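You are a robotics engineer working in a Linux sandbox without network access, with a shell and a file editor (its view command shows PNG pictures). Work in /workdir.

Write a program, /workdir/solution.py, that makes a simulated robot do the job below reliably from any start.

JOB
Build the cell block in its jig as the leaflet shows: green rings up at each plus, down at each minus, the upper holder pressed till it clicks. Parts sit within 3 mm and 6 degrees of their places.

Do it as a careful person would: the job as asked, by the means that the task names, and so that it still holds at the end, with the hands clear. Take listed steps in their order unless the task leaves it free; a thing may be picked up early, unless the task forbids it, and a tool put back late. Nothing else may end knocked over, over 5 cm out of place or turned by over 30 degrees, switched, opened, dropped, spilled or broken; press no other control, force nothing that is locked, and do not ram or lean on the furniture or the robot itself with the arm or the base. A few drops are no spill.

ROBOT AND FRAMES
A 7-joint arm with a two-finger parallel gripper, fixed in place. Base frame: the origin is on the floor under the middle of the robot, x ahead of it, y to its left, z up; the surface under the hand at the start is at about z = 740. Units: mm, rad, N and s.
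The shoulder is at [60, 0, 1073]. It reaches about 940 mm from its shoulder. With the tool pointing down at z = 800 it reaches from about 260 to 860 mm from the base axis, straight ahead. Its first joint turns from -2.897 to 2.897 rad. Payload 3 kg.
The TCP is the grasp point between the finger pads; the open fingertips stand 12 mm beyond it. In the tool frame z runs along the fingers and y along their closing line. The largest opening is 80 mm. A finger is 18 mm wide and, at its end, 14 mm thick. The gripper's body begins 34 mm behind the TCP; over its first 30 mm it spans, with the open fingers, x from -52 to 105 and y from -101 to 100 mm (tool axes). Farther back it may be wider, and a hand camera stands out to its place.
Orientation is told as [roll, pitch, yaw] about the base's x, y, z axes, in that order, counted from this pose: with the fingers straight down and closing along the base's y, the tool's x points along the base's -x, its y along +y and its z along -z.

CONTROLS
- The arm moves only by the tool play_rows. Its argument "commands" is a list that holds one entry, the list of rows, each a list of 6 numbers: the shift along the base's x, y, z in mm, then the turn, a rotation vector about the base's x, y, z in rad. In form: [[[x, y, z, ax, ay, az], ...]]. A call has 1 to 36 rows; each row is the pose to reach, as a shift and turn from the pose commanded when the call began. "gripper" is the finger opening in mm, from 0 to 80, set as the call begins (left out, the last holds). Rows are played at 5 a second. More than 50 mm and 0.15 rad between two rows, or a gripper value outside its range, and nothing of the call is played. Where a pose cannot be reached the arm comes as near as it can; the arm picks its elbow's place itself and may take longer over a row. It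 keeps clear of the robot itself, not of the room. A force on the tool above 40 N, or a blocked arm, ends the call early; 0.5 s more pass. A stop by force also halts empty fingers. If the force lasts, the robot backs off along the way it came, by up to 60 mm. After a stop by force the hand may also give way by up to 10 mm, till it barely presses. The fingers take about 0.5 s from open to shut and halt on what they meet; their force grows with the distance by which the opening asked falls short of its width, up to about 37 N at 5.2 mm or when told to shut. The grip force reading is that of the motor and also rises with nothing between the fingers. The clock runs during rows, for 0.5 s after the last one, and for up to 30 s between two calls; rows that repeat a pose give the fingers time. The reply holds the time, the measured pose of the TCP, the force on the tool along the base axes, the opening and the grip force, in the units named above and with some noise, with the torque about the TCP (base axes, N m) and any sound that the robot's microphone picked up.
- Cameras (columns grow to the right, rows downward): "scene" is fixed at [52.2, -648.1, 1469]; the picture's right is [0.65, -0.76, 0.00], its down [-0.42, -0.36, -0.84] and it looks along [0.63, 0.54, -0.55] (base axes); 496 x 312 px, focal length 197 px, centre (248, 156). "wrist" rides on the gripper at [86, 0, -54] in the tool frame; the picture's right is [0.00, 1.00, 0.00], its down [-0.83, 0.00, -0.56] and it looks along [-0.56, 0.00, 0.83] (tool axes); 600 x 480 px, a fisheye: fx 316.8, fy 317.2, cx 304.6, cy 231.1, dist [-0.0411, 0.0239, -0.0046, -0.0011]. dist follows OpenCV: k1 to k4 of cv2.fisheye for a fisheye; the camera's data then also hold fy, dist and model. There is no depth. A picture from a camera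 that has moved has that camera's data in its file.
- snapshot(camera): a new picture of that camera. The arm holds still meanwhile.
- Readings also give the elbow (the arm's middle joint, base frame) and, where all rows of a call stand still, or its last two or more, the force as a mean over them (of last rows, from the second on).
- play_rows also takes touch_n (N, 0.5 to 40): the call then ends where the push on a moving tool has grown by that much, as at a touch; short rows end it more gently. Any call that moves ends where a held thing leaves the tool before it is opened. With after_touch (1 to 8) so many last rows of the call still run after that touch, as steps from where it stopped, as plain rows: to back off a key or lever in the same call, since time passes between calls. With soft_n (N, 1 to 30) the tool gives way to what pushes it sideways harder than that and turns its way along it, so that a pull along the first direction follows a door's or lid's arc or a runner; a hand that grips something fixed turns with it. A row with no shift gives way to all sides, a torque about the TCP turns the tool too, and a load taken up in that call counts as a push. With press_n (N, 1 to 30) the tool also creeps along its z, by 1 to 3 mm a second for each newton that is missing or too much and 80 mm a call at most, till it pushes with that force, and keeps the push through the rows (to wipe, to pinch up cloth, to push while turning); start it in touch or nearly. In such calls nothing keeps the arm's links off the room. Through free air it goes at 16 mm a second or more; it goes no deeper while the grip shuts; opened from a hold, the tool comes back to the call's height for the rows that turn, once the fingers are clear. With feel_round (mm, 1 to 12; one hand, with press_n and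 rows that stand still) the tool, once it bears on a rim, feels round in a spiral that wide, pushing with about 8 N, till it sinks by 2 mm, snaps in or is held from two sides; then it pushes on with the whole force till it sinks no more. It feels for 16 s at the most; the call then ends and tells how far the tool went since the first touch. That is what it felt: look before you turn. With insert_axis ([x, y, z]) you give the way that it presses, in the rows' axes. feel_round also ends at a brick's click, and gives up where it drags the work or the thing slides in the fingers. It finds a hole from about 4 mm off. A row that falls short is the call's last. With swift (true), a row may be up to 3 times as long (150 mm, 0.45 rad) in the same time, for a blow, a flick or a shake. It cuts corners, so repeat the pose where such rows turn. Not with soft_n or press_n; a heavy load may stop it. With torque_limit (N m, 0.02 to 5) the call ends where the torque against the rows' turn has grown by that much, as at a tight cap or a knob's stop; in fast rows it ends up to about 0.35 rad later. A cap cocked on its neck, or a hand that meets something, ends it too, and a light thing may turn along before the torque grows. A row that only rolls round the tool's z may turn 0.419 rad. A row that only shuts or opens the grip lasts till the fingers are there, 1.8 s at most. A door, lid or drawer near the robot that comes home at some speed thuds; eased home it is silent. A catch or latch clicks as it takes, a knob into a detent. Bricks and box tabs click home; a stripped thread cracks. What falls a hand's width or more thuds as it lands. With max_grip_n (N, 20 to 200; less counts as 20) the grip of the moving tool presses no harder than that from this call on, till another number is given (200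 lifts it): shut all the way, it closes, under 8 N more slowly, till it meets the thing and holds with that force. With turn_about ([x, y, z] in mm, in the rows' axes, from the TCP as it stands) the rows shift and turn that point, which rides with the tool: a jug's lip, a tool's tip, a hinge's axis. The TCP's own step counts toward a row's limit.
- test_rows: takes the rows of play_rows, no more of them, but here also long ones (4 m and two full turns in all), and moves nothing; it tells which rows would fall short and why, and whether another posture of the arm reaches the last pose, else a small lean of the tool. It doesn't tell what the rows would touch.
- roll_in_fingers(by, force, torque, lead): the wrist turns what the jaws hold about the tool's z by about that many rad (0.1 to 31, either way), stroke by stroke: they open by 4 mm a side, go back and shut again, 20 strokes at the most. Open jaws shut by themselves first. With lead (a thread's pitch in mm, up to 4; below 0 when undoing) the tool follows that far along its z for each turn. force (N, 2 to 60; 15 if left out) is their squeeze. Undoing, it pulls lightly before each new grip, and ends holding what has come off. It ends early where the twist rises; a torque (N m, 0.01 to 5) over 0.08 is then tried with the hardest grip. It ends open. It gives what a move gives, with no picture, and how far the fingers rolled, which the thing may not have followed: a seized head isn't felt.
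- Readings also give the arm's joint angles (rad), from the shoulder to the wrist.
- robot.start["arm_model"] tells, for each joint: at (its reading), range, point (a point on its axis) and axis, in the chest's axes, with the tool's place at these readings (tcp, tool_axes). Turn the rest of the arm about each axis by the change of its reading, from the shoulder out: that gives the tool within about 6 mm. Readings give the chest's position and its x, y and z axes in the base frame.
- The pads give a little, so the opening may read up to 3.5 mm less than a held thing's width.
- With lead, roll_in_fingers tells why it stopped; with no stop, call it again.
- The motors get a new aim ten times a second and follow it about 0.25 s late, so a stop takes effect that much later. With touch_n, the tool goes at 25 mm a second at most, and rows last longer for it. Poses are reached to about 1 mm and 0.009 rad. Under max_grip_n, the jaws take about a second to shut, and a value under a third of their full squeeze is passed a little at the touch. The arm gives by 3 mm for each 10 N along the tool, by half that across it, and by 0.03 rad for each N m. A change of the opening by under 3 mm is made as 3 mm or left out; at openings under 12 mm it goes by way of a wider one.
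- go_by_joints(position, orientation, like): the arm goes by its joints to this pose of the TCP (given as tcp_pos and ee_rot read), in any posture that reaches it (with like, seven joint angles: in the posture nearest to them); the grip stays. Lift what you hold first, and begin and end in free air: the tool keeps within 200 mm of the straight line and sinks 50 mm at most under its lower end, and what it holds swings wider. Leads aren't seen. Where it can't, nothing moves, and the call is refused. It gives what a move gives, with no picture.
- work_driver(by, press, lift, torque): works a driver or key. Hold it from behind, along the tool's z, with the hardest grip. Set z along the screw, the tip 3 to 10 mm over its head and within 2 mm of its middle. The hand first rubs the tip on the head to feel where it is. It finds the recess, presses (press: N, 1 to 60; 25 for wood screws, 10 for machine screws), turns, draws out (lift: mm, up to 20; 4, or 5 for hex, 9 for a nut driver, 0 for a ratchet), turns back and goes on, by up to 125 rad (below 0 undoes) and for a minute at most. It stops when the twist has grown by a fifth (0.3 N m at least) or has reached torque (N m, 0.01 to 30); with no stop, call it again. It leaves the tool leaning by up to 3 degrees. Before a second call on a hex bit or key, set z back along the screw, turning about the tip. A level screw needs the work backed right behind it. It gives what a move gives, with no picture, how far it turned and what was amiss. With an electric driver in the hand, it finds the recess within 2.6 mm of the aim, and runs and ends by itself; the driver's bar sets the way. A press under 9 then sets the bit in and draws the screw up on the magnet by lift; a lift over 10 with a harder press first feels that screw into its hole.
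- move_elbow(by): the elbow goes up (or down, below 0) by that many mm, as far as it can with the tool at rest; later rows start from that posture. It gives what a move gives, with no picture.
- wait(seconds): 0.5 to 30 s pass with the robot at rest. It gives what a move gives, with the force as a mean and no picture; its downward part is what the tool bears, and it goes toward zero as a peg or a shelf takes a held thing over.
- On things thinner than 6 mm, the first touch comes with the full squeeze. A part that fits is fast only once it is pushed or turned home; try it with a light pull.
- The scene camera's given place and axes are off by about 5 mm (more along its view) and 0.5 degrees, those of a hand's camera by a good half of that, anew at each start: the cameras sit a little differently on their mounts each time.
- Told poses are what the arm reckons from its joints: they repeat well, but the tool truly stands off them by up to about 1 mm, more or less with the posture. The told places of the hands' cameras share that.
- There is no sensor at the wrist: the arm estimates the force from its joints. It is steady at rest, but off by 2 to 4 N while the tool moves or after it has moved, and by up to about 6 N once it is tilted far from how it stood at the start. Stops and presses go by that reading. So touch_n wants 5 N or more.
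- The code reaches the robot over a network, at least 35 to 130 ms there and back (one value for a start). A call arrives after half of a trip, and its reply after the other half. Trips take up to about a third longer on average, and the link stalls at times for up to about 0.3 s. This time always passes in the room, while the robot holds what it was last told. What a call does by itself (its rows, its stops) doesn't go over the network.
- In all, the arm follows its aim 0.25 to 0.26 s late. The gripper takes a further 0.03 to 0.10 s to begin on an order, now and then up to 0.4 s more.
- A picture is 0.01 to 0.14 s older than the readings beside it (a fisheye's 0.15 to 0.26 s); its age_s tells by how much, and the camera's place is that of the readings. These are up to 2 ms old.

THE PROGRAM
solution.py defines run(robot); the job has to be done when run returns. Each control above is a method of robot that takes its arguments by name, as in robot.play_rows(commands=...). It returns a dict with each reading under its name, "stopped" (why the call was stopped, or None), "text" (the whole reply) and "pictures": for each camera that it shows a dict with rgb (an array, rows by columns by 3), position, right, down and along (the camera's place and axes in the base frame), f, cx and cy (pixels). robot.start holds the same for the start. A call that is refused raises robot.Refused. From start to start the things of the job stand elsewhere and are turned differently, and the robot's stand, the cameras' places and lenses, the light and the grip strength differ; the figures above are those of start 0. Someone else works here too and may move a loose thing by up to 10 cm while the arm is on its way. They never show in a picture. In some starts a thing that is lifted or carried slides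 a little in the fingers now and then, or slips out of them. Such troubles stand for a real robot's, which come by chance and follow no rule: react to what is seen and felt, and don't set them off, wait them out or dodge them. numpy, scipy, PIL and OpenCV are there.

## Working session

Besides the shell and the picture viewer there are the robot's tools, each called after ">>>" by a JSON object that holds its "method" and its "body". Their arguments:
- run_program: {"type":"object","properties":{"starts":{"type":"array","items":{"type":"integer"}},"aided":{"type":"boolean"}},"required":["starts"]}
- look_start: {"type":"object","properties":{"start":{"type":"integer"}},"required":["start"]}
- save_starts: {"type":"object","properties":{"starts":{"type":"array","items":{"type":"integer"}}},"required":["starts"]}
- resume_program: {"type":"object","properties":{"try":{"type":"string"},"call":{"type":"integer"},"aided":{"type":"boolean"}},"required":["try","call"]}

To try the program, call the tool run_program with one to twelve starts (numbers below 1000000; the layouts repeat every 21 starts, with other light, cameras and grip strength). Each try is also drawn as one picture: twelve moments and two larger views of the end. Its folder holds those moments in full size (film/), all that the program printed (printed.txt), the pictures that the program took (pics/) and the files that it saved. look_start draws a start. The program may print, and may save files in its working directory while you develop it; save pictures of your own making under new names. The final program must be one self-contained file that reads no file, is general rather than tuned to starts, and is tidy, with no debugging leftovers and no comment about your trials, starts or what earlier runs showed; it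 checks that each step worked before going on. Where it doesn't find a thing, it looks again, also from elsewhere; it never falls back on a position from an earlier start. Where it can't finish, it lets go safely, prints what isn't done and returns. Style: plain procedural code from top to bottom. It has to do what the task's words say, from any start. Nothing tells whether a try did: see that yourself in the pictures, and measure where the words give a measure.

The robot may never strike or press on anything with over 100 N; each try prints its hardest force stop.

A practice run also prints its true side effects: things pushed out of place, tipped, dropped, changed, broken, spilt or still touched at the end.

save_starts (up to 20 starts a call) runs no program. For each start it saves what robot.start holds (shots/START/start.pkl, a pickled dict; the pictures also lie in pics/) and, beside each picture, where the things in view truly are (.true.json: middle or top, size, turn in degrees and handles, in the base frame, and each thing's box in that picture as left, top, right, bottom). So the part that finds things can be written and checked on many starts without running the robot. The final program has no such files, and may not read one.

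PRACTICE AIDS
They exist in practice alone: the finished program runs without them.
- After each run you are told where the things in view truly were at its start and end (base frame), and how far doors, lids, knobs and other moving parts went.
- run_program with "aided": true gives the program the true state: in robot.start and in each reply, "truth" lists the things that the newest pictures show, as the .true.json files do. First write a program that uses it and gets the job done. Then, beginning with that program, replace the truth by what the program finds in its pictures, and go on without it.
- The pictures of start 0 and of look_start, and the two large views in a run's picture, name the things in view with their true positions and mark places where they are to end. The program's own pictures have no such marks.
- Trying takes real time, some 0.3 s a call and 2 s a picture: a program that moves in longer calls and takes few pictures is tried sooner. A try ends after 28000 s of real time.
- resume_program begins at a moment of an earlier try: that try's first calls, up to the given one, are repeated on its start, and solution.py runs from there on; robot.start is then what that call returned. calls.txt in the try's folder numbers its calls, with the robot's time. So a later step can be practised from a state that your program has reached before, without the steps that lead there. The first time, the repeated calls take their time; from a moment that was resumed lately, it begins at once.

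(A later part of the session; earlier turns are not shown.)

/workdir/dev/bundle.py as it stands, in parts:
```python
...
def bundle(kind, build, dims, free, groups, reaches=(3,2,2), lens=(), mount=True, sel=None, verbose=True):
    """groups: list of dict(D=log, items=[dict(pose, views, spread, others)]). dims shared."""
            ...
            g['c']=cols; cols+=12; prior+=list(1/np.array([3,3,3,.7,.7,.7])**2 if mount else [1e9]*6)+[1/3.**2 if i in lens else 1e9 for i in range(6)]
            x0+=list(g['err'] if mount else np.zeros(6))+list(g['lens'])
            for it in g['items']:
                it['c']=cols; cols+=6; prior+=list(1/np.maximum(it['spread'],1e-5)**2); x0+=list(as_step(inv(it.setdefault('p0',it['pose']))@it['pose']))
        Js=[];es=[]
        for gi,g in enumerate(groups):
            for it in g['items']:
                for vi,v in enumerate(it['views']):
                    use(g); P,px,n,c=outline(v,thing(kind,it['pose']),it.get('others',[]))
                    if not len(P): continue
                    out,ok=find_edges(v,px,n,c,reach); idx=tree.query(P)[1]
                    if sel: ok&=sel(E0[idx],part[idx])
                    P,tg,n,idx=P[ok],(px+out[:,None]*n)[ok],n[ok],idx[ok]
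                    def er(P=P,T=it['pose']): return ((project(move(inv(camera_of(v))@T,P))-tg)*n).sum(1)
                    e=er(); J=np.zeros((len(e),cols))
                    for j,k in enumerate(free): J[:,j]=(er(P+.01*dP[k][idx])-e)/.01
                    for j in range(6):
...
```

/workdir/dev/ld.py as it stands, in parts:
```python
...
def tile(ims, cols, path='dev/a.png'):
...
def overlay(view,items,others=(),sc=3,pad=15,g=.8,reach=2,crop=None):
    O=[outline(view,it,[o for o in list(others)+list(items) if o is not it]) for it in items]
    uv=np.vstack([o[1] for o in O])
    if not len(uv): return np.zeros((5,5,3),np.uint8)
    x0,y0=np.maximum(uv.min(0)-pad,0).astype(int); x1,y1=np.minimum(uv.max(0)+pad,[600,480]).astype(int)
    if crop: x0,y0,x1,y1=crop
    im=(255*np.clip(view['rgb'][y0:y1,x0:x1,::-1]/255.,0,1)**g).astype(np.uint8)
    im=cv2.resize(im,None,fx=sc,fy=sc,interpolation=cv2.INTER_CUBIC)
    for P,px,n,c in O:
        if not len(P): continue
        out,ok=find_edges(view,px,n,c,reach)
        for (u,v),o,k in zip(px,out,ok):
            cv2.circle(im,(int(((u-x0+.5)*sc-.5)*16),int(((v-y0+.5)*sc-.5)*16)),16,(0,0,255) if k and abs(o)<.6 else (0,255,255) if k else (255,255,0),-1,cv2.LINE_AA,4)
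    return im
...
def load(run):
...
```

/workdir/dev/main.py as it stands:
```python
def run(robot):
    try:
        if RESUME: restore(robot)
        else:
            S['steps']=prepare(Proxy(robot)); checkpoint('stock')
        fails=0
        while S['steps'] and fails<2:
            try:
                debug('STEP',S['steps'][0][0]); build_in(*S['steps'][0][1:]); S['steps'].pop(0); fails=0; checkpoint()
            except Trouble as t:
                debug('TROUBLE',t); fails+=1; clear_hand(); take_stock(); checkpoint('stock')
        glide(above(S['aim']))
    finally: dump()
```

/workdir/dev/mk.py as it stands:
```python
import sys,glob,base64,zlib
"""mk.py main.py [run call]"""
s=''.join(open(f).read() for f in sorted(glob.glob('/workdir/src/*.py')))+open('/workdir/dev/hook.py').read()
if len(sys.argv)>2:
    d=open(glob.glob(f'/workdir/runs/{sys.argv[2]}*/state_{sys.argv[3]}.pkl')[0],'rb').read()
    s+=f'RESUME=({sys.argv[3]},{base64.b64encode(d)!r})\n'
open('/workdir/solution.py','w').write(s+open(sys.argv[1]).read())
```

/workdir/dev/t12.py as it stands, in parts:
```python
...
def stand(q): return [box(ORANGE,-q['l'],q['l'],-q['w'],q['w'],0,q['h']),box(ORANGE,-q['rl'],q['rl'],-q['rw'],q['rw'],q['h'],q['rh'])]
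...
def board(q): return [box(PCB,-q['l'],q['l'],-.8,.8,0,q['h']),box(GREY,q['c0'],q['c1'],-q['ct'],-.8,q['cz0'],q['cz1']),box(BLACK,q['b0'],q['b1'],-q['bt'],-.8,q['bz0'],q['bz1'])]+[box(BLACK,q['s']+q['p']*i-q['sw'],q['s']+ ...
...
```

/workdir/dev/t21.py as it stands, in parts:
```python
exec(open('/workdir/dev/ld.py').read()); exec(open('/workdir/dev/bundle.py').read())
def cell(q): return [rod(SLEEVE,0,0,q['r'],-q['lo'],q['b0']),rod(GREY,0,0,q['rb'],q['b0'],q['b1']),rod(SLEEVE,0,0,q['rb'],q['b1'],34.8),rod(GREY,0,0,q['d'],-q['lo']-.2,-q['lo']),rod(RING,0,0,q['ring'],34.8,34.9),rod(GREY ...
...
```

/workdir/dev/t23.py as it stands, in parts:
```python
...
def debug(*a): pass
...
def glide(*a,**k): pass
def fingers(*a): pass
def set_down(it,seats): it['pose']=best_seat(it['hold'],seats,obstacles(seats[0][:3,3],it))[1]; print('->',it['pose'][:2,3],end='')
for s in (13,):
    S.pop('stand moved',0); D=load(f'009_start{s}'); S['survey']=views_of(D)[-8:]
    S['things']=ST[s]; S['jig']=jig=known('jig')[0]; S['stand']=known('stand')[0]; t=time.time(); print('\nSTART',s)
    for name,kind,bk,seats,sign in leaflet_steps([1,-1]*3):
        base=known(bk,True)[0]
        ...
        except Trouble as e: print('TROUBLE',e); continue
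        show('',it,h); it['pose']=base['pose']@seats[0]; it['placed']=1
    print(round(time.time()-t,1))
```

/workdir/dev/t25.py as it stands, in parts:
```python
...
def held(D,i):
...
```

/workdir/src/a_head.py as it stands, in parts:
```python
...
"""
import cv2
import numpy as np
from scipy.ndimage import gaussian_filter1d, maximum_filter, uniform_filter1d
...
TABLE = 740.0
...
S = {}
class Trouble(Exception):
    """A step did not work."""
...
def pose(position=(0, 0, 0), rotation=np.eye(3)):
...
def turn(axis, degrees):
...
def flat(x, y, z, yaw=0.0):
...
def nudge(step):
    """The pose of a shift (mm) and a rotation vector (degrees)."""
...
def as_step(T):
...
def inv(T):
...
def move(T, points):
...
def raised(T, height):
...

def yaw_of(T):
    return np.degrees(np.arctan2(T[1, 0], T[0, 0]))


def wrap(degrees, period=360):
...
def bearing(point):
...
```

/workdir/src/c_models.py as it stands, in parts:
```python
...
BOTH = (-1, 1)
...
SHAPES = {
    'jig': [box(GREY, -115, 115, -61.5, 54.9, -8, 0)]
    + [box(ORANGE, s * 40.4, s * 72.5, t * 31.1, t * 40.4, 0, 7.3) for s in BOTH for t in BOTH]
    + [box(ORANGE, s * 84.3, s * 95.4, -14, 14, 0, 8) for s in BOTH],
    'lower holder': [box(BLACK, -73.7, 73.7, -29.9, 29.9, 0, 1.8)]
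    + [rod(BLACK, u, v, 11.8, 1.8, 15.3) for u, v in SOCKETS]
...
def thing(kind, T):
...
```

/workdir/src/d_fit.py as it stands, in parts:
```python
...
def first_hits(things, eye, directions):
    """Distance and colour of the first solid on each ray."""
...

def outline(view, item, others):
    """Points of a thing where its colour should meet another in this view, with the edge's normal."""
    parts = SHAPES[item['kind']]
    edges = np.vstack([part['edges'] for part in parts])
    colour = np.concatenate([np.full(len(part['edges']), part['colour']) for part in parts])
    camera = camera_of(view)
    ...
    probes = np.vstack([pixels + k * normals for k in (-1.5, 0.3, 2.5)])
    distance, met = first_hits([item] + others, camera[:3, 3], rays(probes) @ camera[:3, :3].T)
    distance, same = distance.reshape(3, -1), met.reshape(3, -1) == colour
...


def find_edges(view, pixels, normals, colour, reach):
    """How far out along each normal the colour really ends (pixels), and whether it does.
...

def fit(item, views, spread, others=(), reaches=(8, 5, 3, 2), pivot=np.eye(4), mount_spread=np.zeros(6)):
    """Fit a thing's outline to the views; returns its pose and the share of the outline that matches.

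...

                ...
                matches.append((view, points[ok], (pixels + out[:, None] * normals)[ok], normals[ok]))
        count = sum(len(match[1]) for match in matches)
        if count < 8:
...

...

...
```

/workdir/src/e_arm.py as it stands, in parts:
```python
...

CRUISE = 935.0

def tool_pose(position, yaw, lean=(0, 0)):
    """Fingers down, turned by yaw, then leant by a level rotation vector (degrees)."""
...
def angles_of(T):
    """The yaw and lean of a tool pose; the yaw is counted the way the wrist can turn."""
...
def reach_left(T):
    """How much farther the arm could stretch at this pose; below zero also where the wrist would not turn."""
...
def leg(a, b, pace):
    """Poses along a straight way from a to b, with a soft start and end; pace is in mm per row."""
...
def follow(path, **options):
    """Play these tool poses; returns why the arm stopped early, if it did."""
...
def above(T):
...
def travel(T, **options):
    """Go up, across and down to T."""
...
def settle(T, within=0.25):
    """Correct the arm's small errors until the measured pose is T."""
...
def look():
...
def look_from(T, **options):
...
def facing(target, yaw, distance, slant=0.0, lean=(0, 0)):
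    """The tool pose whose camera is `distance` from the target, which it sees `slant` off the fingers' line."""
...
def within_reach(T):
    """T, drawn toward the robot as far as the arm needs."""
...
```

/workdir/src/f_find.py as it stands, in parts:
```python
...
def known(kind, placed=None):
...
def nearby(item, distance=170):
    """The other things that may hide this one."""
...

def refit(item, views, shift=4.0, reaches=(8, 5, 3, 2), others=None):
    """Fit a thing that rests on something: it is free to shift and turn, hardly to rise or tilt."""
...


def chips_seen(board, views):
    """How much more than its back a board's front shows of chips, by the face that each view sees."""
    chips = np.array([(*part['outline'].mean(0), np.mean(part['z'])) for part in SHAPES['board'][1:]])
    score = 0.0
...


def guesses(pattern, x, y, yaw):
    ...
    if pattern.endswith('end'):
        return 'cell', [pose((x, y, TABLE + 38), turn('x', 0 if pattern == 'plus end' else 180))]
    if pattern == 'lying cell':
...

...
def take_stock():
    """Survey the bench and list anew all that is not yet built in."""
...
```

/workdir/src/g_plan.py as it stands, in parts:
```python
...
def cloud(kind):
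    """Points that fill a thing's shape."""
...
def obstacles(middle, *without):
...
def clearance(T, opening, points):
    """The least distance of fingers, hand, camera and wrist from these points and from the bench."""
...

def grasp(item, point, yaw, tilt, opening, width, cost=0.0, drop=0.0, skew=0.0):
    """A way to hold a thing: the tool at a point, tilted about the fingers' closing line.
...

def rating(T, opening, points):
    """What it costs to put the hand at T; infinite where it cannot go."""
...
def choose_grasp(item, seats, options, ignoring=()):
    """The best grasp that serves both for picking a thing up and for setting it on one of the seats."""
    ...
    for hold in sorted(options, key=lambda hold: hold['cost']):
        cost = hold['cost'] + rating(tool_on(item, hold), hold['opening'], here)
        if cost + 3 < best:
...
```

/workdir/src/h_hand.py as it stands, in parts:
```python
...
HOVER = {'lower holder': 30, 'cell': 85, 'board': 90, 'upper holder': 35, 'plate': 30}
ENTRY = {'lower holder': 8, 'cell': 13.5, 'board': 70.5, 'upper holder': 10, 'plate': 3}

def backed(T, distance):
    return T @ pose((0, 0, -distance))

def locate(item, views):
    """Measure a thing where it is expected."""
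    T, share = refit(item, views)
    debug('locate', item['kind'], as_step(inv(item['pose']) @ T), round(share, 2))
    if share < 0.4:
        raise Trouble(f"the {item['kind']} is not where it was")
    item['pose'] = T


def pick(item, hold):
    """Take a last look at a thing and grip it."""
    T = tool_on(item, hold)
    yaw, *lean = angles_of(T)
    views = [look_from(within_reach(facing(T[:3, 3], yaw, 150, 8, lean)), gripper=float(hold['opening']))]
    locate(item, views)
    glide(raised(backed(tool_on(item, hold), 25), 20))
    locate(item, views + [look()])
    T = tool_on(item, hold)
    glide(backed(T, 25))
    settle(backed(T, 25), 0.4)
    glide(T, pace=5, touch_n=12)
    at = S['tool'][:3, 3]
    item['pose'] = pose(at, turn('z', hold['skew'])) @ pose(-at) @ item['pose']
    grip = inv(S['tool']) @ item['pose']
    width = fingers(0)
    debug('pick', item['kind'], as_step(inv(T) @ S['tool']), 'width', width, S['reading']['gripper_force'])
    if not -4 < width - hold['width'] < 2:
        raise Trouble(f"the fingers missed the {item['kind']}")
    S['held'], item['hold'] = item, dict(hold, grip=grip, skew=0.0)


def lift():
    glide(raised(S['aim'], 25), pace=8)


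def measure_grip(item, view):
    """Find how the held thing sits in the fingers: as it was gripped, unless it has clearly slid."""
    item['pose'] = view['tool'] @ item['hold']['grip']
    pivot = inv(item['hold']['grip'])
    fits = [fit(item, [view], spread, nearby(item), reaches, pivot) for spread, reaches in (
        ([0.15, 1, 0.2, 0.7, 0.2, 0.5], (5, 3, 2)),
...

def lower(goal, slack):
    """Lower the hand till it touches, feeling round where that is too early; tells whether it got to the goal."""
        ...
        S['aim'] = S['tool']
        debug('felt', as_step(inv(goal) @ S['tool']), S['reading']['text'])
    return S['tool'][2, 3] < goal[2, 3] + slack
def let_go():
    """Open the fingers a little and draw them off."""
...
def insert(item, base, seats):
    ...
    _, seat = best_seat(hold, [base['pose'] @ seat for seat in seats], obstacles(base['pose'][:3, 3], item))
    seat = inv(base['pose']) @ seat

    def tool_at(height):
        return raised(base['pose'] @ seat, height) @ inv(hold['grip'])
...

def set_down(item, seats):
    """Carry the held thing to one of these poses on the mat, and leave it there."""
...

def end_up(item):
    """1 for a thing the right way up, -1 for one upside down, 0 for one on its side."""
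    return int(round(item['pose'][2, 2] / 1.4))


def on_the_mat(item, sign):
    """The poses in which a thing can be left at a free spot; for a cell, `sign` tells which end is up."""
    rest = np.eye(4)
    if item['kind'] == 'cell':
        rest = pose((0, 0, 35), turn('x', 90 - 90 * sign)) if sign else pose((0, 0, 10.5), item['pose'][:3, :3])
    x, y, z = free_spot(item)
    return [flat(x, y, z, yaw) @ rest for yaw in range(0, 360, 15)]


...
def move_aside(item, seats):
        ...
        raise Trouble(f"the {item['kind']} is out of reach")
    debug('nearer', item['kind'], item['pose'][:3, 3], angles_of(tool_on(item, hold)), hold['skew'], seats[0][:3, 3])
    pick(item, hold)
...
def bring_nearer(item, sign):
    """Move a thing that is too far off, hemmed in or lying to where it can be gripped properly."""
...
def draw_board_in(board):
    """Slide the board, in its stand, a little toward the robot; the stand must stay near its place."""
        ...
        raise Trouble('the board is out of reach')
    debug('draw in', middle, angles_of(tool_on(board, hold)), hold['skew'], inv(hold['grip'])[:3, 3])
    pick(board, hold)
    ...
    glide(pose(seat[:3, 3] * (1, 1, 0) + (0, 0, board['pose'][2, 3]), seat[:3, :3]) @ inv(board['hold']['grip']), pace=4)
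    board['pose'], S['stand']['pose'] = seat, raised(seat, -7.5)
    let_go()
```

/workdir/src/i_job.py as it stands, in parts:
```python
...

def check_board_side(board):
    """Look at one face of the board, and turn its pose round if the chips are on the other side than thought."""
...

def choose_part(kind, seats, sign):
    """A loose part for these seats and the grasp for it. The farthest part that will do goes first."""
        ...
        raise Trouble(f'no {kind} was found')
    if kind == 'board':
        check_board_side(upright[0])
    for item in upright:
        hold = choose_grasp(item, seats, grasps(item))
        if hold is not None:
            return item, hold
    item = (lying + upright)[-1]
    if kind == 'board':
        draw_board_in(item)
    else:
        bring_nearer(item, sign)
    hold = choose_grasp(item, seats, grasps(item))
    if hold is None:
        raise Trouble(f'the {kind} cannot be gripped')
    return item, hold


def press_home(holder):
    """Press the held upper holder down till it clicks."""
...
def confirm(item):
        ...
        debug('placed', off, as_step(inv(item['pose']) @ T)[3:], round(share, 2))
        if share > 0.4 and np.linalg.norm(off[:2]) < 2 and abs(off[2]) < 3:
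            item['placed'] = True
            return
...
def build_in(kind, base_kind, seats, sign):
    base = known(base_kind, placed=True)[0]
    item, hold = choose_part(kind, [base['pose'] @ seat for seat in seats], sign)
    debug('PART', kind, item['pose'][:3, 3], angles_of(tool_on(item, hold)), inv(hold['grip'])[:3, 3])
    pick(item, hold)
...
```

View /workdir/dev/a.png

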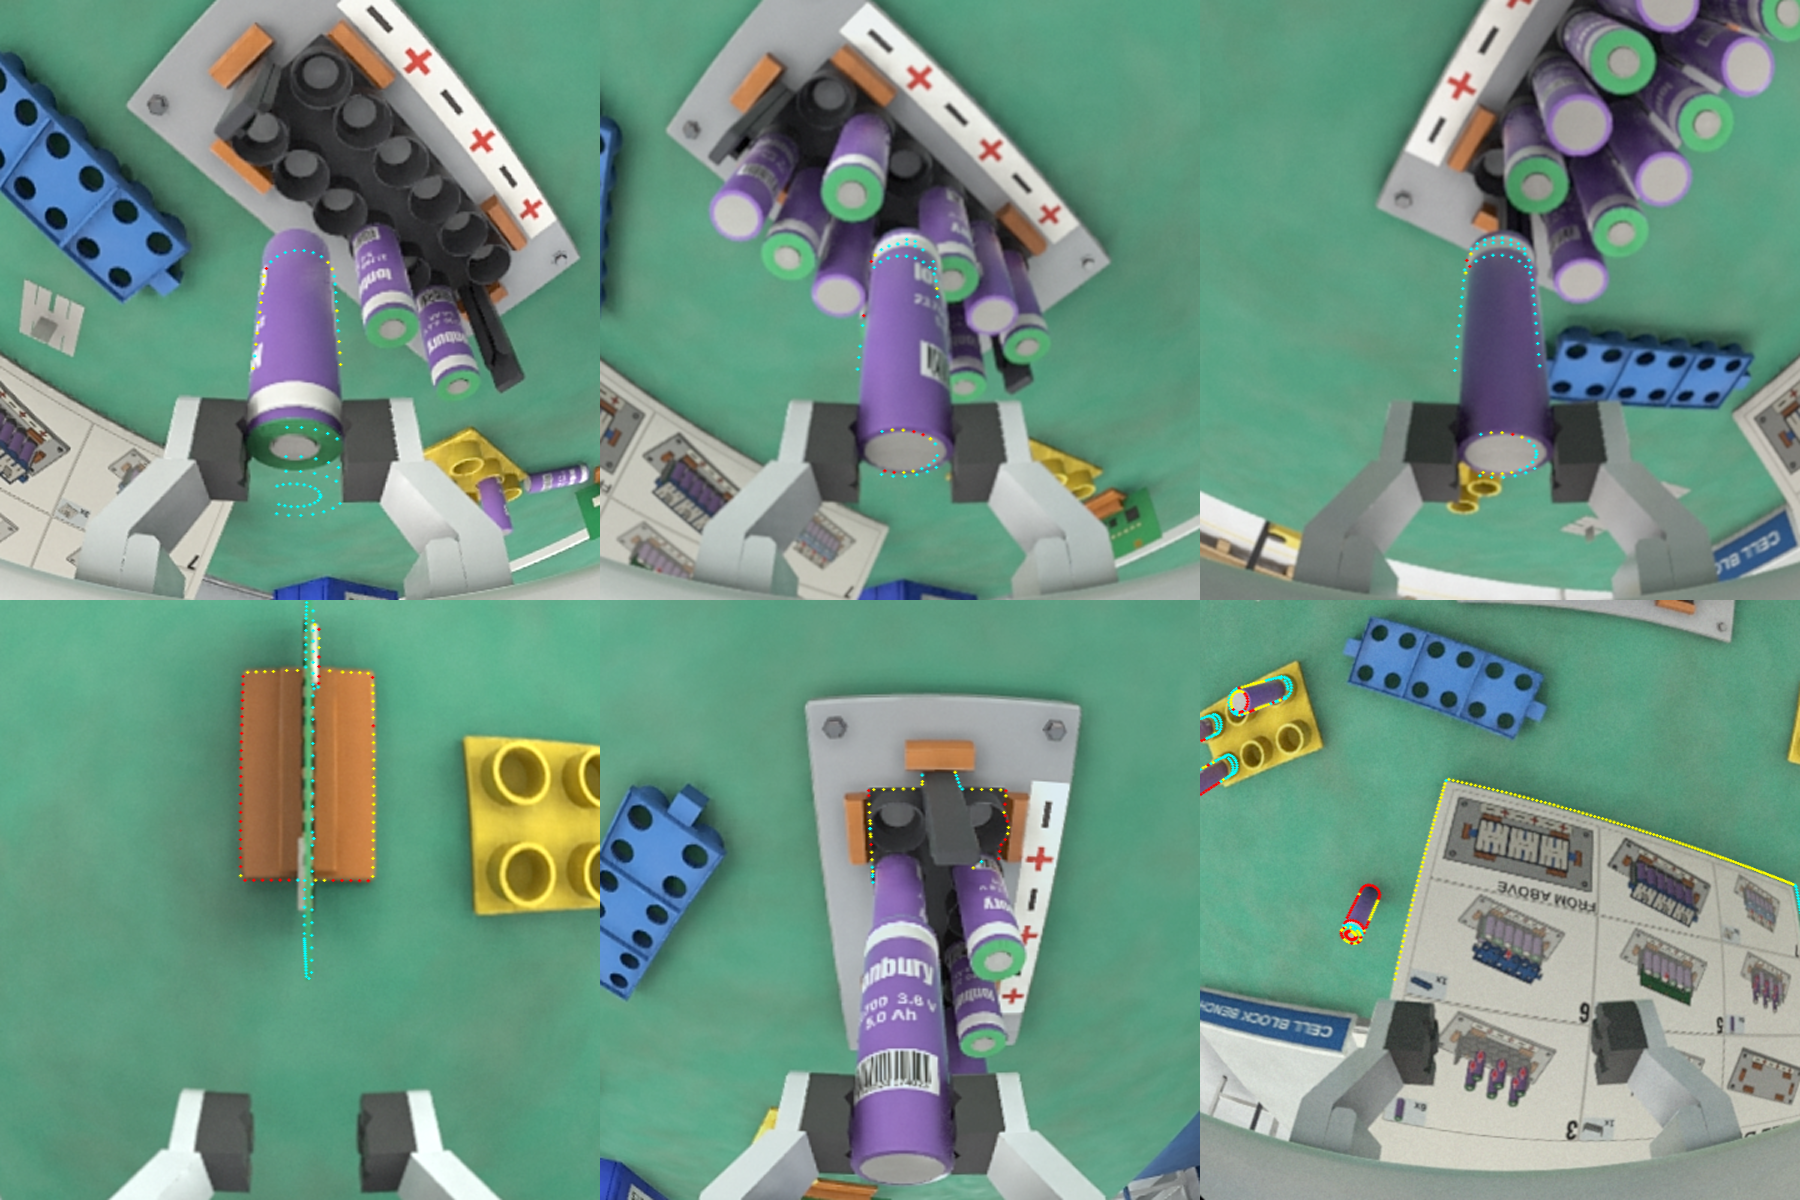

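```bash
cd /workdir; cat > dev/t26.py <<'E'
exec(open('/workdir/dev/ld.py').read())
D=load('011_start1'); S['things']=D['things']
it=[c for c in known('cell',False) if c['pose'][0,3]>900][0]; p=it['pose'][:3,3]; here=obstacles(p,it); top=p+(0,0,35)
R=[]
for depth in (8,0,-3):
  for a in range(0,360,5):
    for t in range(-55,56,5):
        T=tool_pose(top-(0,0,depth),a)@pose(rotation=turn('y',t)); r=min(reach_left(T),reach_left(above(T)))
        if r>0: R.append((clearance(T,33,here),r,depth,wrap(a-bearing(p)),t,[ (o['kind'],round(clearance(T,33,move(o['pose'],cloud(o['kind']))),1)) for o in S['things'] if clearance(T,33,move(o['pose'],cloud(o['kind'])))<10]))
for r in sorted(R,key=lambda r:-min(r[0],r[1]/2))[:25]: print(np.array(r[:5]),r[5])
E
python dev/t26.py
```

```text
[  5.66   5.81  -3.    47.19 -55.  ] [('leaflet', np.float64(5.7)), ('cell', np.float64(5.5))]
[  3.94   5.15   0.    47.19 -55.  ] [('leaflet', np.float64(3.9)), ('cell', np.float64(5.5))]
[  1.52   3.44  -3.    47.19 -50.  ] [('leaflet', np.float64(1.5)), ('cell', np.float64(5.5))]
[  0.    25.59   8.     7.19 -50.  ] [('leaflet', np.float64(0.0)), ('cell', np.float64(5.7))]
[  0.    24.24   8.     7.19 -45.  ] [('leaflet', np.float64(0.0)), ('cell', np.float64(5.7))]
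[  0.    20.77   8.     7.19 -40.  ] [('leaflet', np.float64(0.0)), ('cell', np.float64(5.7))]
[  0.    15.2    8.     7.19 -35.  ] [('leaflet', np.float64(0.0)), ('cell', np.float64(5.7))]
[  0.     7.59   8.     7.19 -30.  ] [('leaflet', np.float64(0.0)), ('cell', np.float64(5.7))]
[  0.    25.4    8.    12.19 -50.  ] [('leaflet', np.float64(0.0)), ('cell', np.float64(5.7))]
[  0.    23.6    8.    12.19 -45.  ] [('leaflet', np.float64(0.0)), ('cell', np.float64(5.7))]
[  0.    19.88   8.    12.19 -40.  ] [('leaflet', np.float64(0.0)), ('cell', np.float64(5.7))]
[  0.    14.18   8.    12.19 -35.  ] [('leaflet', np.float64(0.0)), ('cell', np.float64(5.7))]
[  0.     6.55   8.    12.19 -30.  ] [('leaflet', np.float64(0.0)), ('cell', np.float64(5.7))]
[  0.    24.78   8.    17.19 -50.  ] [('leaflet', np.float64(0.0)), ('cell', np.float64(5.7))]
[  0.    22.46   8.    17.19 -45.  ] [('leaflet', np.float64(0.0)), ('cell', np.float64(5.7))]
[  0.    18.43   8.    17.19 -40.  ] [('leaflet', np.float64(0.0)), ('cell', np.float64(5.7))]
[  0.    12.6    8.    17.19 -35.  ] [('leaflet', np.float64(0.0)), ('cell', np.float64(5.7))]
[  0.     4.97   8.    17.19 -30.  ] [('leaflet', np.float64(0.0)), ('cell', np.float64(5.7))]
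[  0.    23.49   8.    22.19 -50.  ] [('leaflet', np.float64(0.0)), ('cell', np.float64(5.7))]
[  0.    20.67   8.    22.19 -45.  ] [('leaflet', np.float64(0.0)), ('cell', np.float64(5.7))]
[  0.    16.34   8.    22.19 -40.  ] [('leaflet', np.float64(0.0)), ('cell', np.float64(5.7))]
[  0.    10.4    8.    22.19 -35.  ] [('leaflet', np.float64(0.0)), ('cell', np.float64(5.7))]
[  0.     2.81   8.    22.19 -30.  ] [('leaflet', np.float64(0.0)), ('cell', np.float64(5.7))]
[  0.    21.29   8.    27.19 -50.  ] [('leaflet', np.float64(0.0)), ('cell', np.float64(5.6))]
[  0.    18.08   8.    27.19 -45.  ] [('leaflet', np.float64(0.0)), ('cell', np.float64(5.6))]
```

```bash
cd /workdir; grep -B6 -A6 "181 p44" runs/011_start16/printed.txt | cut -c1-150; cat > dev/t27.py <<'E'
import sys; sys.argv.append('x'); exec(open('/workdir/dev/t25.py').read())
D=load('011_start16'); ims=[]
for i in (44,52):
    v,it=held(D,i); pivot=inv(it['hold']['grip'])
    for spread,reaches in (([0.15, 1, 0.2, 0.7, 0.2, 0.5], (5, 3, 2)),([4, 1, 5, 1, 8, 1], (20, 10, 5, 3, 2))):
        T,sh=fit(it,[v],spread,nearby(it),reaches,pivot); ims.append(overlay(v,[thing('cell',T)],nearby(it),sc=4,crop=(245,190,355,420)))
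tile(ims,4)
E
python dev/t27.py
```

```text
[167 p41] CHECKPOINT 
[167 p41] STEP minus cell in the far row, column 2
[167 p41] PART cell [727.13 431.14 780.84] [60. -0. -0.] [ -0.1    0.07 -27.  ]
[169 p42] locate cell [ 1.53 -0.57  2.46  0.13  0.4  -0.  ] 0.85
[171 p43] locate cell [ 0.8  -0.44 -0.24  0.66  0.69  0.01] 0.88
[178 p43] pick cell [-0.47  0.19  0.15 -0.04 -0.27 -0.33] width 20.9 40.1
[181 p44] grip [ 3.6   1.42 -3.06 -0.94  0.51  0.4 ] [0.52, 0.6, 0.74]
[181 p44] base [-0.2   0.37  0.03 -0.08  0.01 -0.18] 0.7
[186 p44] settled [-0.17  0.28  0.26  0.13  0.08 -0.27] [-1.3, -1.2, 0.2]
[187 p44] down [-0.37  0.77 -0.64  0.02  0.02 -0.15] [-3.0, -1.2, 1.0]
[191 p45] placed [ 0.38 -0.5   0.42] [-0.55 -0.62 -0.  ] 0.91
[191 p45] CHECKPOINT 
[191 p45] STEP minus cell in the far row, column 4
[191 p45] PART cell [739.24 339.99 781.68] [60.  0.  0.] [  0.02   0.05 -27.  ]
```

View /workdir/dev/a.png

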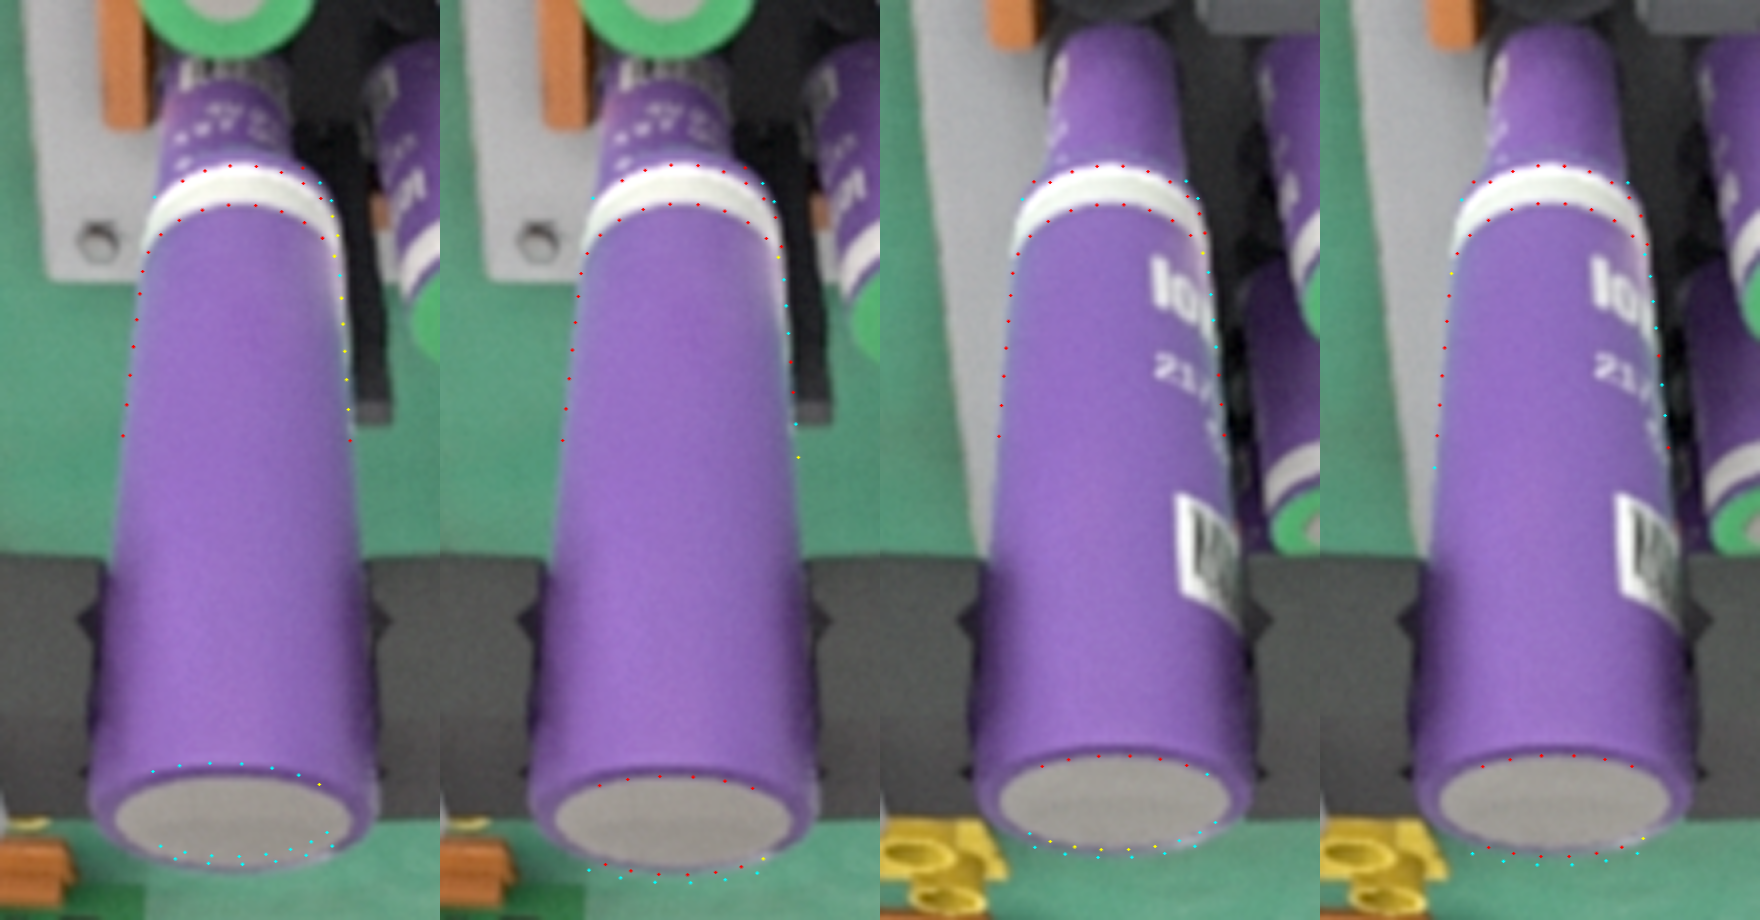

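```bash
cd /workdir; python - <<'E'
p='src/d_fit.py'; s=open(p).read()
a=s.index("def fit("); b=s.index("        count = sum(")
s=s[:a]+'''def fit(item, views, spread, others=(), reaches=(8, 5, 3, 2), pivot=np.eye(4), mount_spread=np.zeros(6), joined=()):
    """Fit a thing's outline to the views; returns its pose and the share of the outline that matches.

    The spreads say how far the pose (in the frame `pivot` of the thing) and the camera's mount may be off.
    The `joined` things move with it, and their outlines count too.
    """
    start, spreads = item['pose'] @ pivot, np.r_[spread, mount_spread]
    free, x, mount, share = np.flatnonzero(spreads), np.zeros(12), S['mount error'], 0.0
    group = [item, *joined]
    others = [other for other in others if not any(other is member for member in group)]
    offsets = [inv(item['pose']) @ member['pose'] for member in group]

    def placed(x):
        S['mount error'] = mount + x[6:]
        return start @ nudge(x[:6]) @ inv(pivot)

    for reach in reaches:
        matches, expected = [], 0
        moved = [thing(member['kind'], placed(x) @ offset) for member, offset in zip(group, offsets)]
        for view, (member, offset) in product(views, zip(moved, offsets)):
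            points, pixels, normals, colour = outline(view, member, moved + others)
            expected += len(points)
            if len(points):
                out, ok = find_edges(view, pixels, normals, colour, reach)
                matches.append((view, move(offset, points[ok]), (pixels + out[:, None] * normals)[ok], normals[ok]))
'''+s[b:]
s=s.replace("def outline(view, item, others):","def outline(view, item, scene):").replace("first_hits([item] + others, camera","first_hits(scene, camera")
open(p,'w').write(s)
p='dev/ld.py'; s=open(p).read()
s=s.replace("outline(view,it,[o for o in list(others)+list(items) if o is not it])","outline(view,it,list(items)+list(others))")
open(p,'w').write(s)
p='dev/bundle.py'; s=open(p).read()
s=s.replace("outline(v,thing(kind,it['pose']),it.get('others',[]))","outline(v,thing(kind,it['pose']),[thing(kind,it['pose'])]+it.get('others',[]))")
open(p,'w').write(s)
p='src/a_head.py'; s=open(p).read()
s=s.replace("import cv2\n","from itertools import product\n\nimport cv2\n")
s=s.replace('''def yaw_of(T):''','''def turned(T, rotation, point):
    """T, turned about a point."""
    return pose(point, rotation) @ pose(-point) @ T


def levelled(T, height):
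    return flat(T[0, 3], T[1, 3], height, yaw_of(T))


def yaw_of(T):''')
open(p,'w').write(s)

p='src/f_find.py'; s=open(p).read()
a=s.index("def refit("); b=s.index("def chips_seen(")
s=s[:a]+'''def end_up(item):
    """1 for a thing the right way up, -1 for one upside down, 0 for one on its side."""
    return int(round(item['pose'][2, 2] / 1.4))


def refit(item, views, shift=4.0, rise=0.6, reaches=(8, 5, 3, 2), joined=()):
    """Fit a thing that rests on something: it is free to shift and turn, hardly to rise or tilt."""
    spin = 0 if item['kind'] == 'cell' and end_up(item) else shift
    return fit(item, views, [shift, shift, rise, 0.2, 0.2, spin], nearby(item), reaches,
               pose(rotation=item['pose'][:3, :3].T), joined=joined)


'''+s[b:]
s=s.replace('''        return 'cell', [pose((x, y, TABLE + 38), turn''','''        in_caddy = any((abs(move(inv(caddy['pose']), (x, y, TABLE))) < (66, 43, 9)).all() for caddy in known('caddy'))
        return 'cell', [pose((x, y, TABLE + 35 + 6 * in_caddy), turn''')
s=s.replace("for part in SHAPES['board'][1:]])","for part in SHAPES['board'][1:]])")
open(p,'w').write(s)

p='src/e_arm.py'; s=open(p).read()
s=s.replace("CRUISE = 935.0","CRUISE = 920.0")
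open(p,'w').write(s)

p='src/g_plan.py'; s=open(p).read()
a=s.index("def grasp(item"); b=s.index("def rating(")
s=s[:a]+'''def grasp(item, point, yaw, tilt, width, room=12, cost=0.0, drop=0.0, roll=0.0, twist=0.0):
    """A way to hold a thing: the tool at a point, tilted about the fingers' closing line.

    `drop` is how far over its seat the thing has to be let go. With `roll` or `twist` the fingers
    stand askew to the thing, and swing it round by that much as they close.
    """
    T = tool_pose(point, yaw) @ pose(rotation=turn('y', tilt))
    return {'grip': inv(T) @ item['pose'], 'width': width, 'drop': drop,
            'opening': min(80, width + room + (abs(roll) + abs(twist)) / 2),
            'skew': turn('ZXZ', [yaw + twist, roll, -yaw]),
            'cost': cost + abs(tilt) / 2 + abs(twist) + 2 * abs(roll)}


def tool_on(item, hold):
    """Where the tool has to be for this grasp."""
    T = item['pose'] @ inv(hold['grip'])
    return turned(T, hold['skew'], T[:3, 3])


def angles_up_to(largest, steps=(0, 7, 14, 22, 30, 37, 43, 50)):
    return sorted({side * angle for angle in steps for side in BOTH if angle <= largest})


def cell_grasps(cell, roughly):
    middle, axis = cell['pose'][:3, 3], cell['pose'][:3, 2]
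    if end_up(cell):
        top, yaws = middle + 35 * end_up(cell) * axis, range(0, 360, 15)
        return ([grasp(cell, top - (0, 0, depth), yaw, tilt, 21, cost=8 - depth, roll=roll)
                 for depth in (8, 0) for yaw in yaws for tilt in angles_up_to(50 if roughly else 30)
                 for roll in angles_up_to(24 * roughly, (0, 12, 24))]
                + [grasp(cell, top + (0, 0, 3.5), yaw, 0, 21, cost=25, drop=8.5) for yaw in yaws if not roughly])
    along = np.degrees(np.arctan2(axis[1], axis[0]))
    across = [grasp(cell, middle + x * axis + (0, 0, 6 + abs(tilt) / 30 + high), along + a, tilt, 21,
                    cost=abs(x) / 10 + 3 * high, twist=twist)
              for x in (0, 30, -30) for a in (0, 180) for tilt in angles_up_to(43) for high in (0, 3.5)
              for twist in angles_up_to(30, (0, 15, 30))]
    return across + [grasp(cell, middle + (0, 0, 6 + abs(tilt) / 30), along + a, tilt, 70, cost=15)
                     for a in (90, 270) for tilt in angles_up_to(43)]


def grasps(item, roughly=False):
    """Ways to hold a thing for building it in or, `roughly`, just for bringing it nearer."""
    T, kind = item['pose'], item['kind']
    yaw = yaw_of(T)
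    if kind == 'cell':
        return cell_grasps(item, roughly)
    if kind == 'lower holder':
        return [grasp(item, move(T, (x, 0, 74.5)), yaw + a, tilt, 4.6, 18)
                for x in (80.2, -80.2) for a in (90, 270) for tilt in angles_up_to(43 if roughly else 14)]
    if kind == 'upper holder':
        return [grasp(item, move(T, (x, 0, 14.5 + abs(tilt) / 15)), yaw + a, tilt, 59.5, cost=abs(x) / 3)
                for x in angles_up_to(49 * roughly, (0, 24.5, 49)) for a in (0, 180)
                for tilt in angles_up_to(37 if roughly else 22)]
    if kind == 'plate':
        return [grasp(item, move(T, (0, 0, 15 + abs(tilt) / 12)), yaw + a, tilt, 14 if a % 180 else 0.6,
                      cost=a % 180 / 6, room=16, twist=twist)
                for a in range(0, 360, 90 if roughly else 180) for tilt in angles_up_to(43 if roughly else 30)
                for twist in angles_up_to(30 * (roughly and a % 180 == 0), (0, 15, 30))]
    return [grasp(item, move(T, (x, 0, 67 + abs(tilt) / 12)), yaw + a, tilt, 1.6, 18, abs(x) / 2, 16, twist=twist)
            for x in angles_up_to(72 if roughly else 40, (0, 20, 40, 72)) for a in (0, 180)
            for tilt in angles_up_to(50 if roughly else 30) for twist in angles_up_to(25 * roughly, (0, 10, 18, 25))]


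'''+s[b:]
s=s.replace("angles_up_to","either_way")
s=s.replace('''        cost = hold['cost'] + rating(tool_on''','''        if hold['cost'] + 6 > best:
            break
        cost = hold['cost'] + rating(tool_on''')
open(p,'w').write(s)

p='src/h_hand.py'; s=open(p).read()
a=s.index("def backed("); b=s.index("def lower(")
s=s[:a]+'''def locate(item, views):
    """Measure a thing where it is expected."""
    T, share = refit(item, views)
    debug('locate', item['kind'], T[:3, 3] - item['pose'][:3, 3], round(share, 2))
    if share < 0.4:
        raise Trouble(f"the {item['kind']} is not where it was")
    item['pose'] = T


def locate_from_above(item, views):
    """Edge-on the board looks like the mat, so from above it is followed by its stand."""
    seen = S['stand'] if item['kind'] == 'board' else item
    offset = inv(seen['pose']) @ item['pose']
    locate(seen, views)
    item['pose'] = seen['pose'] @ offset


def pick(item, hold):
    """Take a last look at a thing, come straight down on it and grip it."""
    T = tool_on(item, hold)
    yaw, *lean = angles_of(T)
    over = within_reach(facing(T[:3, 3], yaw, 150, 8, lean))
    points = obstacles(T[:3, 3])
    while over[2, 3] < CRUISE and any(clearance(U, hold['opening'], points) < 10
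                                      for U in leg(over, raised(T, over[2, 3] - T[2, 3]), 15) + [over]):
        over = raised(over, 15)
    views = [look_from(over, gripper=float(hold['opening']))]
    locate_from_above(item, views)
    T = tool_on(item, hold)
    glide(raised(T, over[2, 3] - T[2, 3]), raised(T, 45), pace=20)
    locate_from_above(item, views + [look()])
    T = tool_on(item, hold)
    glide(raised(T, 25), touch_n=12)
    settle(raised(T, 25), 0.4)
    glide(T, pace=5, touch_n=12)
    item['pose'] = turned(item['pose'], hold['skew'], S['tool'][:3, 3])
    grip = inv(S['tool']) @ item['pose']
    width = fingers(0)
    debug('pick', item['kind'], as_step(inv(T) @ S['tool']), 'width', width, S['reading']['gripper_force'])
    if not -4 < width - hold['width'] < 2:
        raise Trouble(f"the fingers missed the {item['kind']}")
    S['held'], item['hold'] = item, dict(hold, grip=grip, skew=np.eye(3))


def lift():
    glide(raised(S['aim'], 25), pace=8)


def measure_grip(item, view):
    """Find how the held thing sits in the fingers: as it was gripped, unless it has clearly slid or swung."""
    gripped = view['tool'] @ item['hold']['grip']
    pivot, others = inv(item['hold']['grip']), nearby(dict(item, pose=gripped))
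    others = [other for other in others if other is not item]
    trials = [(0, [0.2, 1, 0.3, 0.7, 0.2, 0.5], 0.0), (0, [0.4, 1, 2, 0.7, 5, 0.5], 0.06)]
    trials += [(slide, [2, 1, 4, 1, 6, 1], 0.12) for slide in (0, 4, 8, 12, 16)]
    fits = []
    for slide, spread, penalty in trials:
        T, share = fit(thing(item['kind'], raised(gripped, -slide)), [view], spread, others,
                       (10, 6, 3, 2) if penalty else (5, 3, 2), pivot)
        fits.append((share - penalty, T))
    share, T = max(fits, key=lambda result: result[0])
    debug('grip', as_step(inv(view['tool']) @ T @ pivot), [round(float(f[0]), 2) for f in fits])
    if share < 0.3:
        raise Trouble(f"the {item['kind']} is not in the fingers as it should be")
    item['pose'], item['hold']['grip'] = T, inv(view['tool']) @ T


def measure_base(base, view):
    """Where the view shows the thing that is built on. Its place is noted; its height is known and stays."""
    cells = known('cell', placed=True) if base['kind'] == 'lower holder' else []
    T, share = refit(base, [view], 1.0, 0.5, (4, 3, 2), cells)
    debug('base', as_step(inv(base['pose']) @ T), round(share, 2))
    if share < 0.4:
        raise Trouble(f"the {base['kind']} is not where it was")
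    change = levelled(T, base['pose'][2, 3]) @ inv(base['pose'])
    for member in [base] + cells:
        member['pose'] = change @ member['pose']
    return T


'''+s[b:]
a=s.index("    def tool_at(height):"); b=s.index("def set_down(")
s=s[:a]+'''    travel(raised(base['pose'] @ seat, HOVER[kind]) @ inv(hold['grip']))
    for _ in range(4):
        view = look()
        measure_grip(item, view)
        T = measure_base(base, view) @ seat @ inv(hold['grip'])
        glide(raised(T, HOVER[kind]), pace=12)
        if not follow(leg(S['aim'], raised(T, ENTRY[kind] + 3), 5), touch_n=12):
            settle(raised(T, ENTRY[kind] + 3))
            debug('settled', as_step(inv(raised(T, ENTRY[kind] + 3)) @ S['tool']), S['reading']['contact_force'])
            slack = 8.5 if kind == 'upper holder' else min(4, (ENTRY[kind] - hold['drop']) / 2)
            if lower(raised(T, hold['drop']), slack):
                item['pose'] = base['pose'] @ seat
                return
        glide(raised(S['aim'], T[2, 3] + HOVER[kind] - S['aim'][2, 3]), pace=8)
    raise Trouble(f'the {kind} would not go in')


'''+s[b:]
s=s.replace("    seat = inv(base['pose']) @ seat\n\n    travel","    seat = inv(base['pose']) @ seat\n    travel")
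a=s.index("def end_up("); b=s.index("def on_the_mat(")
s=s[:a]+s[b:]
s=s.replace("hold['skew'], seats[0][:3, 3])","as_step(pose(rotation=hold['skew']))[3:], seats[0][:3, 3])").replace("hold['skew'], inv(hold['grip'])[:3, 3])","as_step(pose(rotation=hold['skew']))[3:], inv(hold['grip'])[:3, 3])")
s=s.replace("debug('felt', as_step(inv(goal) @ S['tool']), S['reading']['text'])","debug('felt', as_step(inv(goal) @ S['tool']), [l for l in S['reading']['text'].split('\\n') if 'touch' in l])")
s=s.replace("    board['pose'], S['stand']['pose'] = seat, raised(seat, -7.5)\n    let_go()\n","    board['pose'], S['stand']['pose'] = seat, raised(seat, -7.5)\n    let_go()\n    take_stock()\n")
open(p,'w').write(s)

p='src/i_job.py'; s=open(p).read()
a=s.index("def check_board_side("); b=s.index("def choose_part(")
s=s[:a]+'''def inspect_board(board):
    """Look at one face of the board from two sides: measure it and its stand, and see where its chips are."""
    middle = move(board['pose'], (0, 0, 25))
    yaw = bearing(middle) + wrap(yaw_of(board['pose']) + 90 - bearing(middle), 180)
    views = [look_from(within_reach(facing(middle, yaw + side, 230, 35))) for side in (-30, 30)]
    locate(board, views)
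    debug('chips', chips_seen(board, views))
    if chips_seen(board, views) < 0:
        board['pose'] = board['pose'] @ flat(0, 0, 0, 180)
    S['stand']['pose'] = raised(board['pose'], -7.5)
    S['stand']['pose'], _ = refit(S['stand'], views, 8.0, reaches=(25, 12, 6, 3, 2))
    locate(board, views)


'''+s[b:]
a=s.index("    if kind == 'board':\n        check_board_side"); b=s.index("def press_home(")
s=s[:a]+'''    for item in upright:
        if kind == 'board':
            inspect_board(item)
        hold = choose_grasp(item, seats, grasps(item))
        if hold is not None:
            return item, hold
    if kind == 'board':
        draw_board_in(upright[0])
    else:
        bring_nearer((lying + upright)[-1], sign)
    return None, None


'''+s[b:]
s=s.replace('''    item, hold = choose_part(kind, [base['pose'] @ seat for seat in seats], sign)
''','''    for _ in range(2):
        item, hold = choose_part(kind, [base['pose'] @ seat for seat in seats], sign)
        if hold is not None:
            break
    else:
        raise Trouble(f'the {kind} cannot be gripped')
''')
s=s.replace('''        T, share = refit(item, views)
        off = move(T, (0, 0, 0)) - item['pose'][:3, 3]''','''        T, share = refit(item, views, rise=2.0)
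        off = T[:3, 3] - item['pose'][:3, 3]''')
s=s.replace('''np.linalg.norm(off[:2]) < 2 and abs(off[2]) < 3:
''','''np.linalg.norm(off[:2]) < 3 and abs(off[2]) < 4:
            if item['kind'].endswith('holder'):
                item['pose'] = levelled(T, item['pose'][2, 3])
''')
open(p,'w').write(s)
E
sed -i 's/def check_board_side/def take_stock(): pass\ndef inspect_board/; s/ s{h\[.skew.\]:.0f}/ s{np.linalg.norm(as_step(pose(rotation=h["skew"]))):.0f}/; s/skew=0/skew=np.eye(3)/; s/^for s in (13,):/ST[1]=load("011_start1")["things"]\nfor s in (1,13,2):/' dev/t23.py
sed -i "s/load(f'009_start{s}')/load(f'009_start{s}' if s!=1 else '011_start1')/; s/        show('',it,h)/        if h is None: it,h=choose_part(kind,[base['pose']@q for q in seats],sign)\n        show('',it,h)/; s/in leaflet_steps(\[1,-1\]\*3):/in leaflet_steps([1,-1]*3)[6*(s==1):]:/" dev/t23.py; python dev/t23.py
```

```text
START 1
  R cel 878 y75 t43 c74 s24;-> [418.08 377.07]   cel 520 y29 t0 c0 s0;   cel 785 y27 t0 c0 s0;   cel 759 y34 t0 c0 s0;   cel 742 y34 t0 c0 s0;   cel 722 y29 t0 c25 s0;   cel 721 y-24 t0 c25 s0;   cel 673 y-0 t0 c25 s0;   boa 757 y146 t0 c0 s0;   upp 651 y72 t0 c0 s0;   pla 595 y-42 t0 c0 s0;   pla 567 y-11 t0 c0 s0;   pla 481 y-17 t0 c0 s0;23.2

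START 13
   low 719 y37 t0 c0 s0;   cel 848 y182 t22 c19 s0;   cel 797 y14 t7 c4 s0;   cel 718 y26 t0 c0 s0;   cel 658 y31 t0 c0 s0;   cel 641 y78 t0 c0 s0;  R cel 760 y-82 t22 c11 s0;-> [444.53 407.11]  R cel 560 y-57 t37 c22 s0;-> [444.53 407.11]   cel 560 y28 t0 c0 s0;   cel 803 y28 t7 c4 s0;   cel 755 y34 t0 c0 s0;   cel 739 y29 t0 c0 s0;   cel 702 y-24 t0 c25 s0;   cel 659 y-8 t0 c25 s0;   cel 627 y-31 t0 c25 s0;   boa 771 y117 t0 c0 s0;   upp 647 y-94 t22 c11 s0;   pla 753 y106 t22 c11 s0;   pla 583 y-42 t0 c0 s0;   pla 426 y118 t0 c0 s0;22.1

START 2
   low 746 y-22 t0 c0 s0;   cel 836 y-20 t14 c7 s0;   cel 792 y23 t0 c0 s0;   cel 776 y30 t0 c0 s0;   cel 681 y24 t0 c0 s0;   cel 647 y31 t0 c0 s0;   cel 633 y37 t0 c0 s0;   cel 878 y173 t30 c23 s0;   cel 816 y37 t7 c4 s0;   cel 796 y26 t0 c0 s0;   cel 670 y-18 t0 c25 s0;   cel 644 y-42 t0 c25 s0;   cel 625 y41 t0 c25 s0;  R boa 904 y-44 t50 c86 s25;   boa 869 y130 t30 c35 s0;   upp 725 y36 t0 c0 s0;   pla 762 y43 t0 c0 s0;   pla 527 y106 t0 c0 s0;   pla 466 y112 t0 c0 s0;18.6
```

```bash
cd /workdir; python dev/mk.py dev/main.py 011_start16 298; ls -la solution.py
```

```text
-rw-r--r-- 1 agent agent 150594 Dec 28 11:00 solution.py
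```

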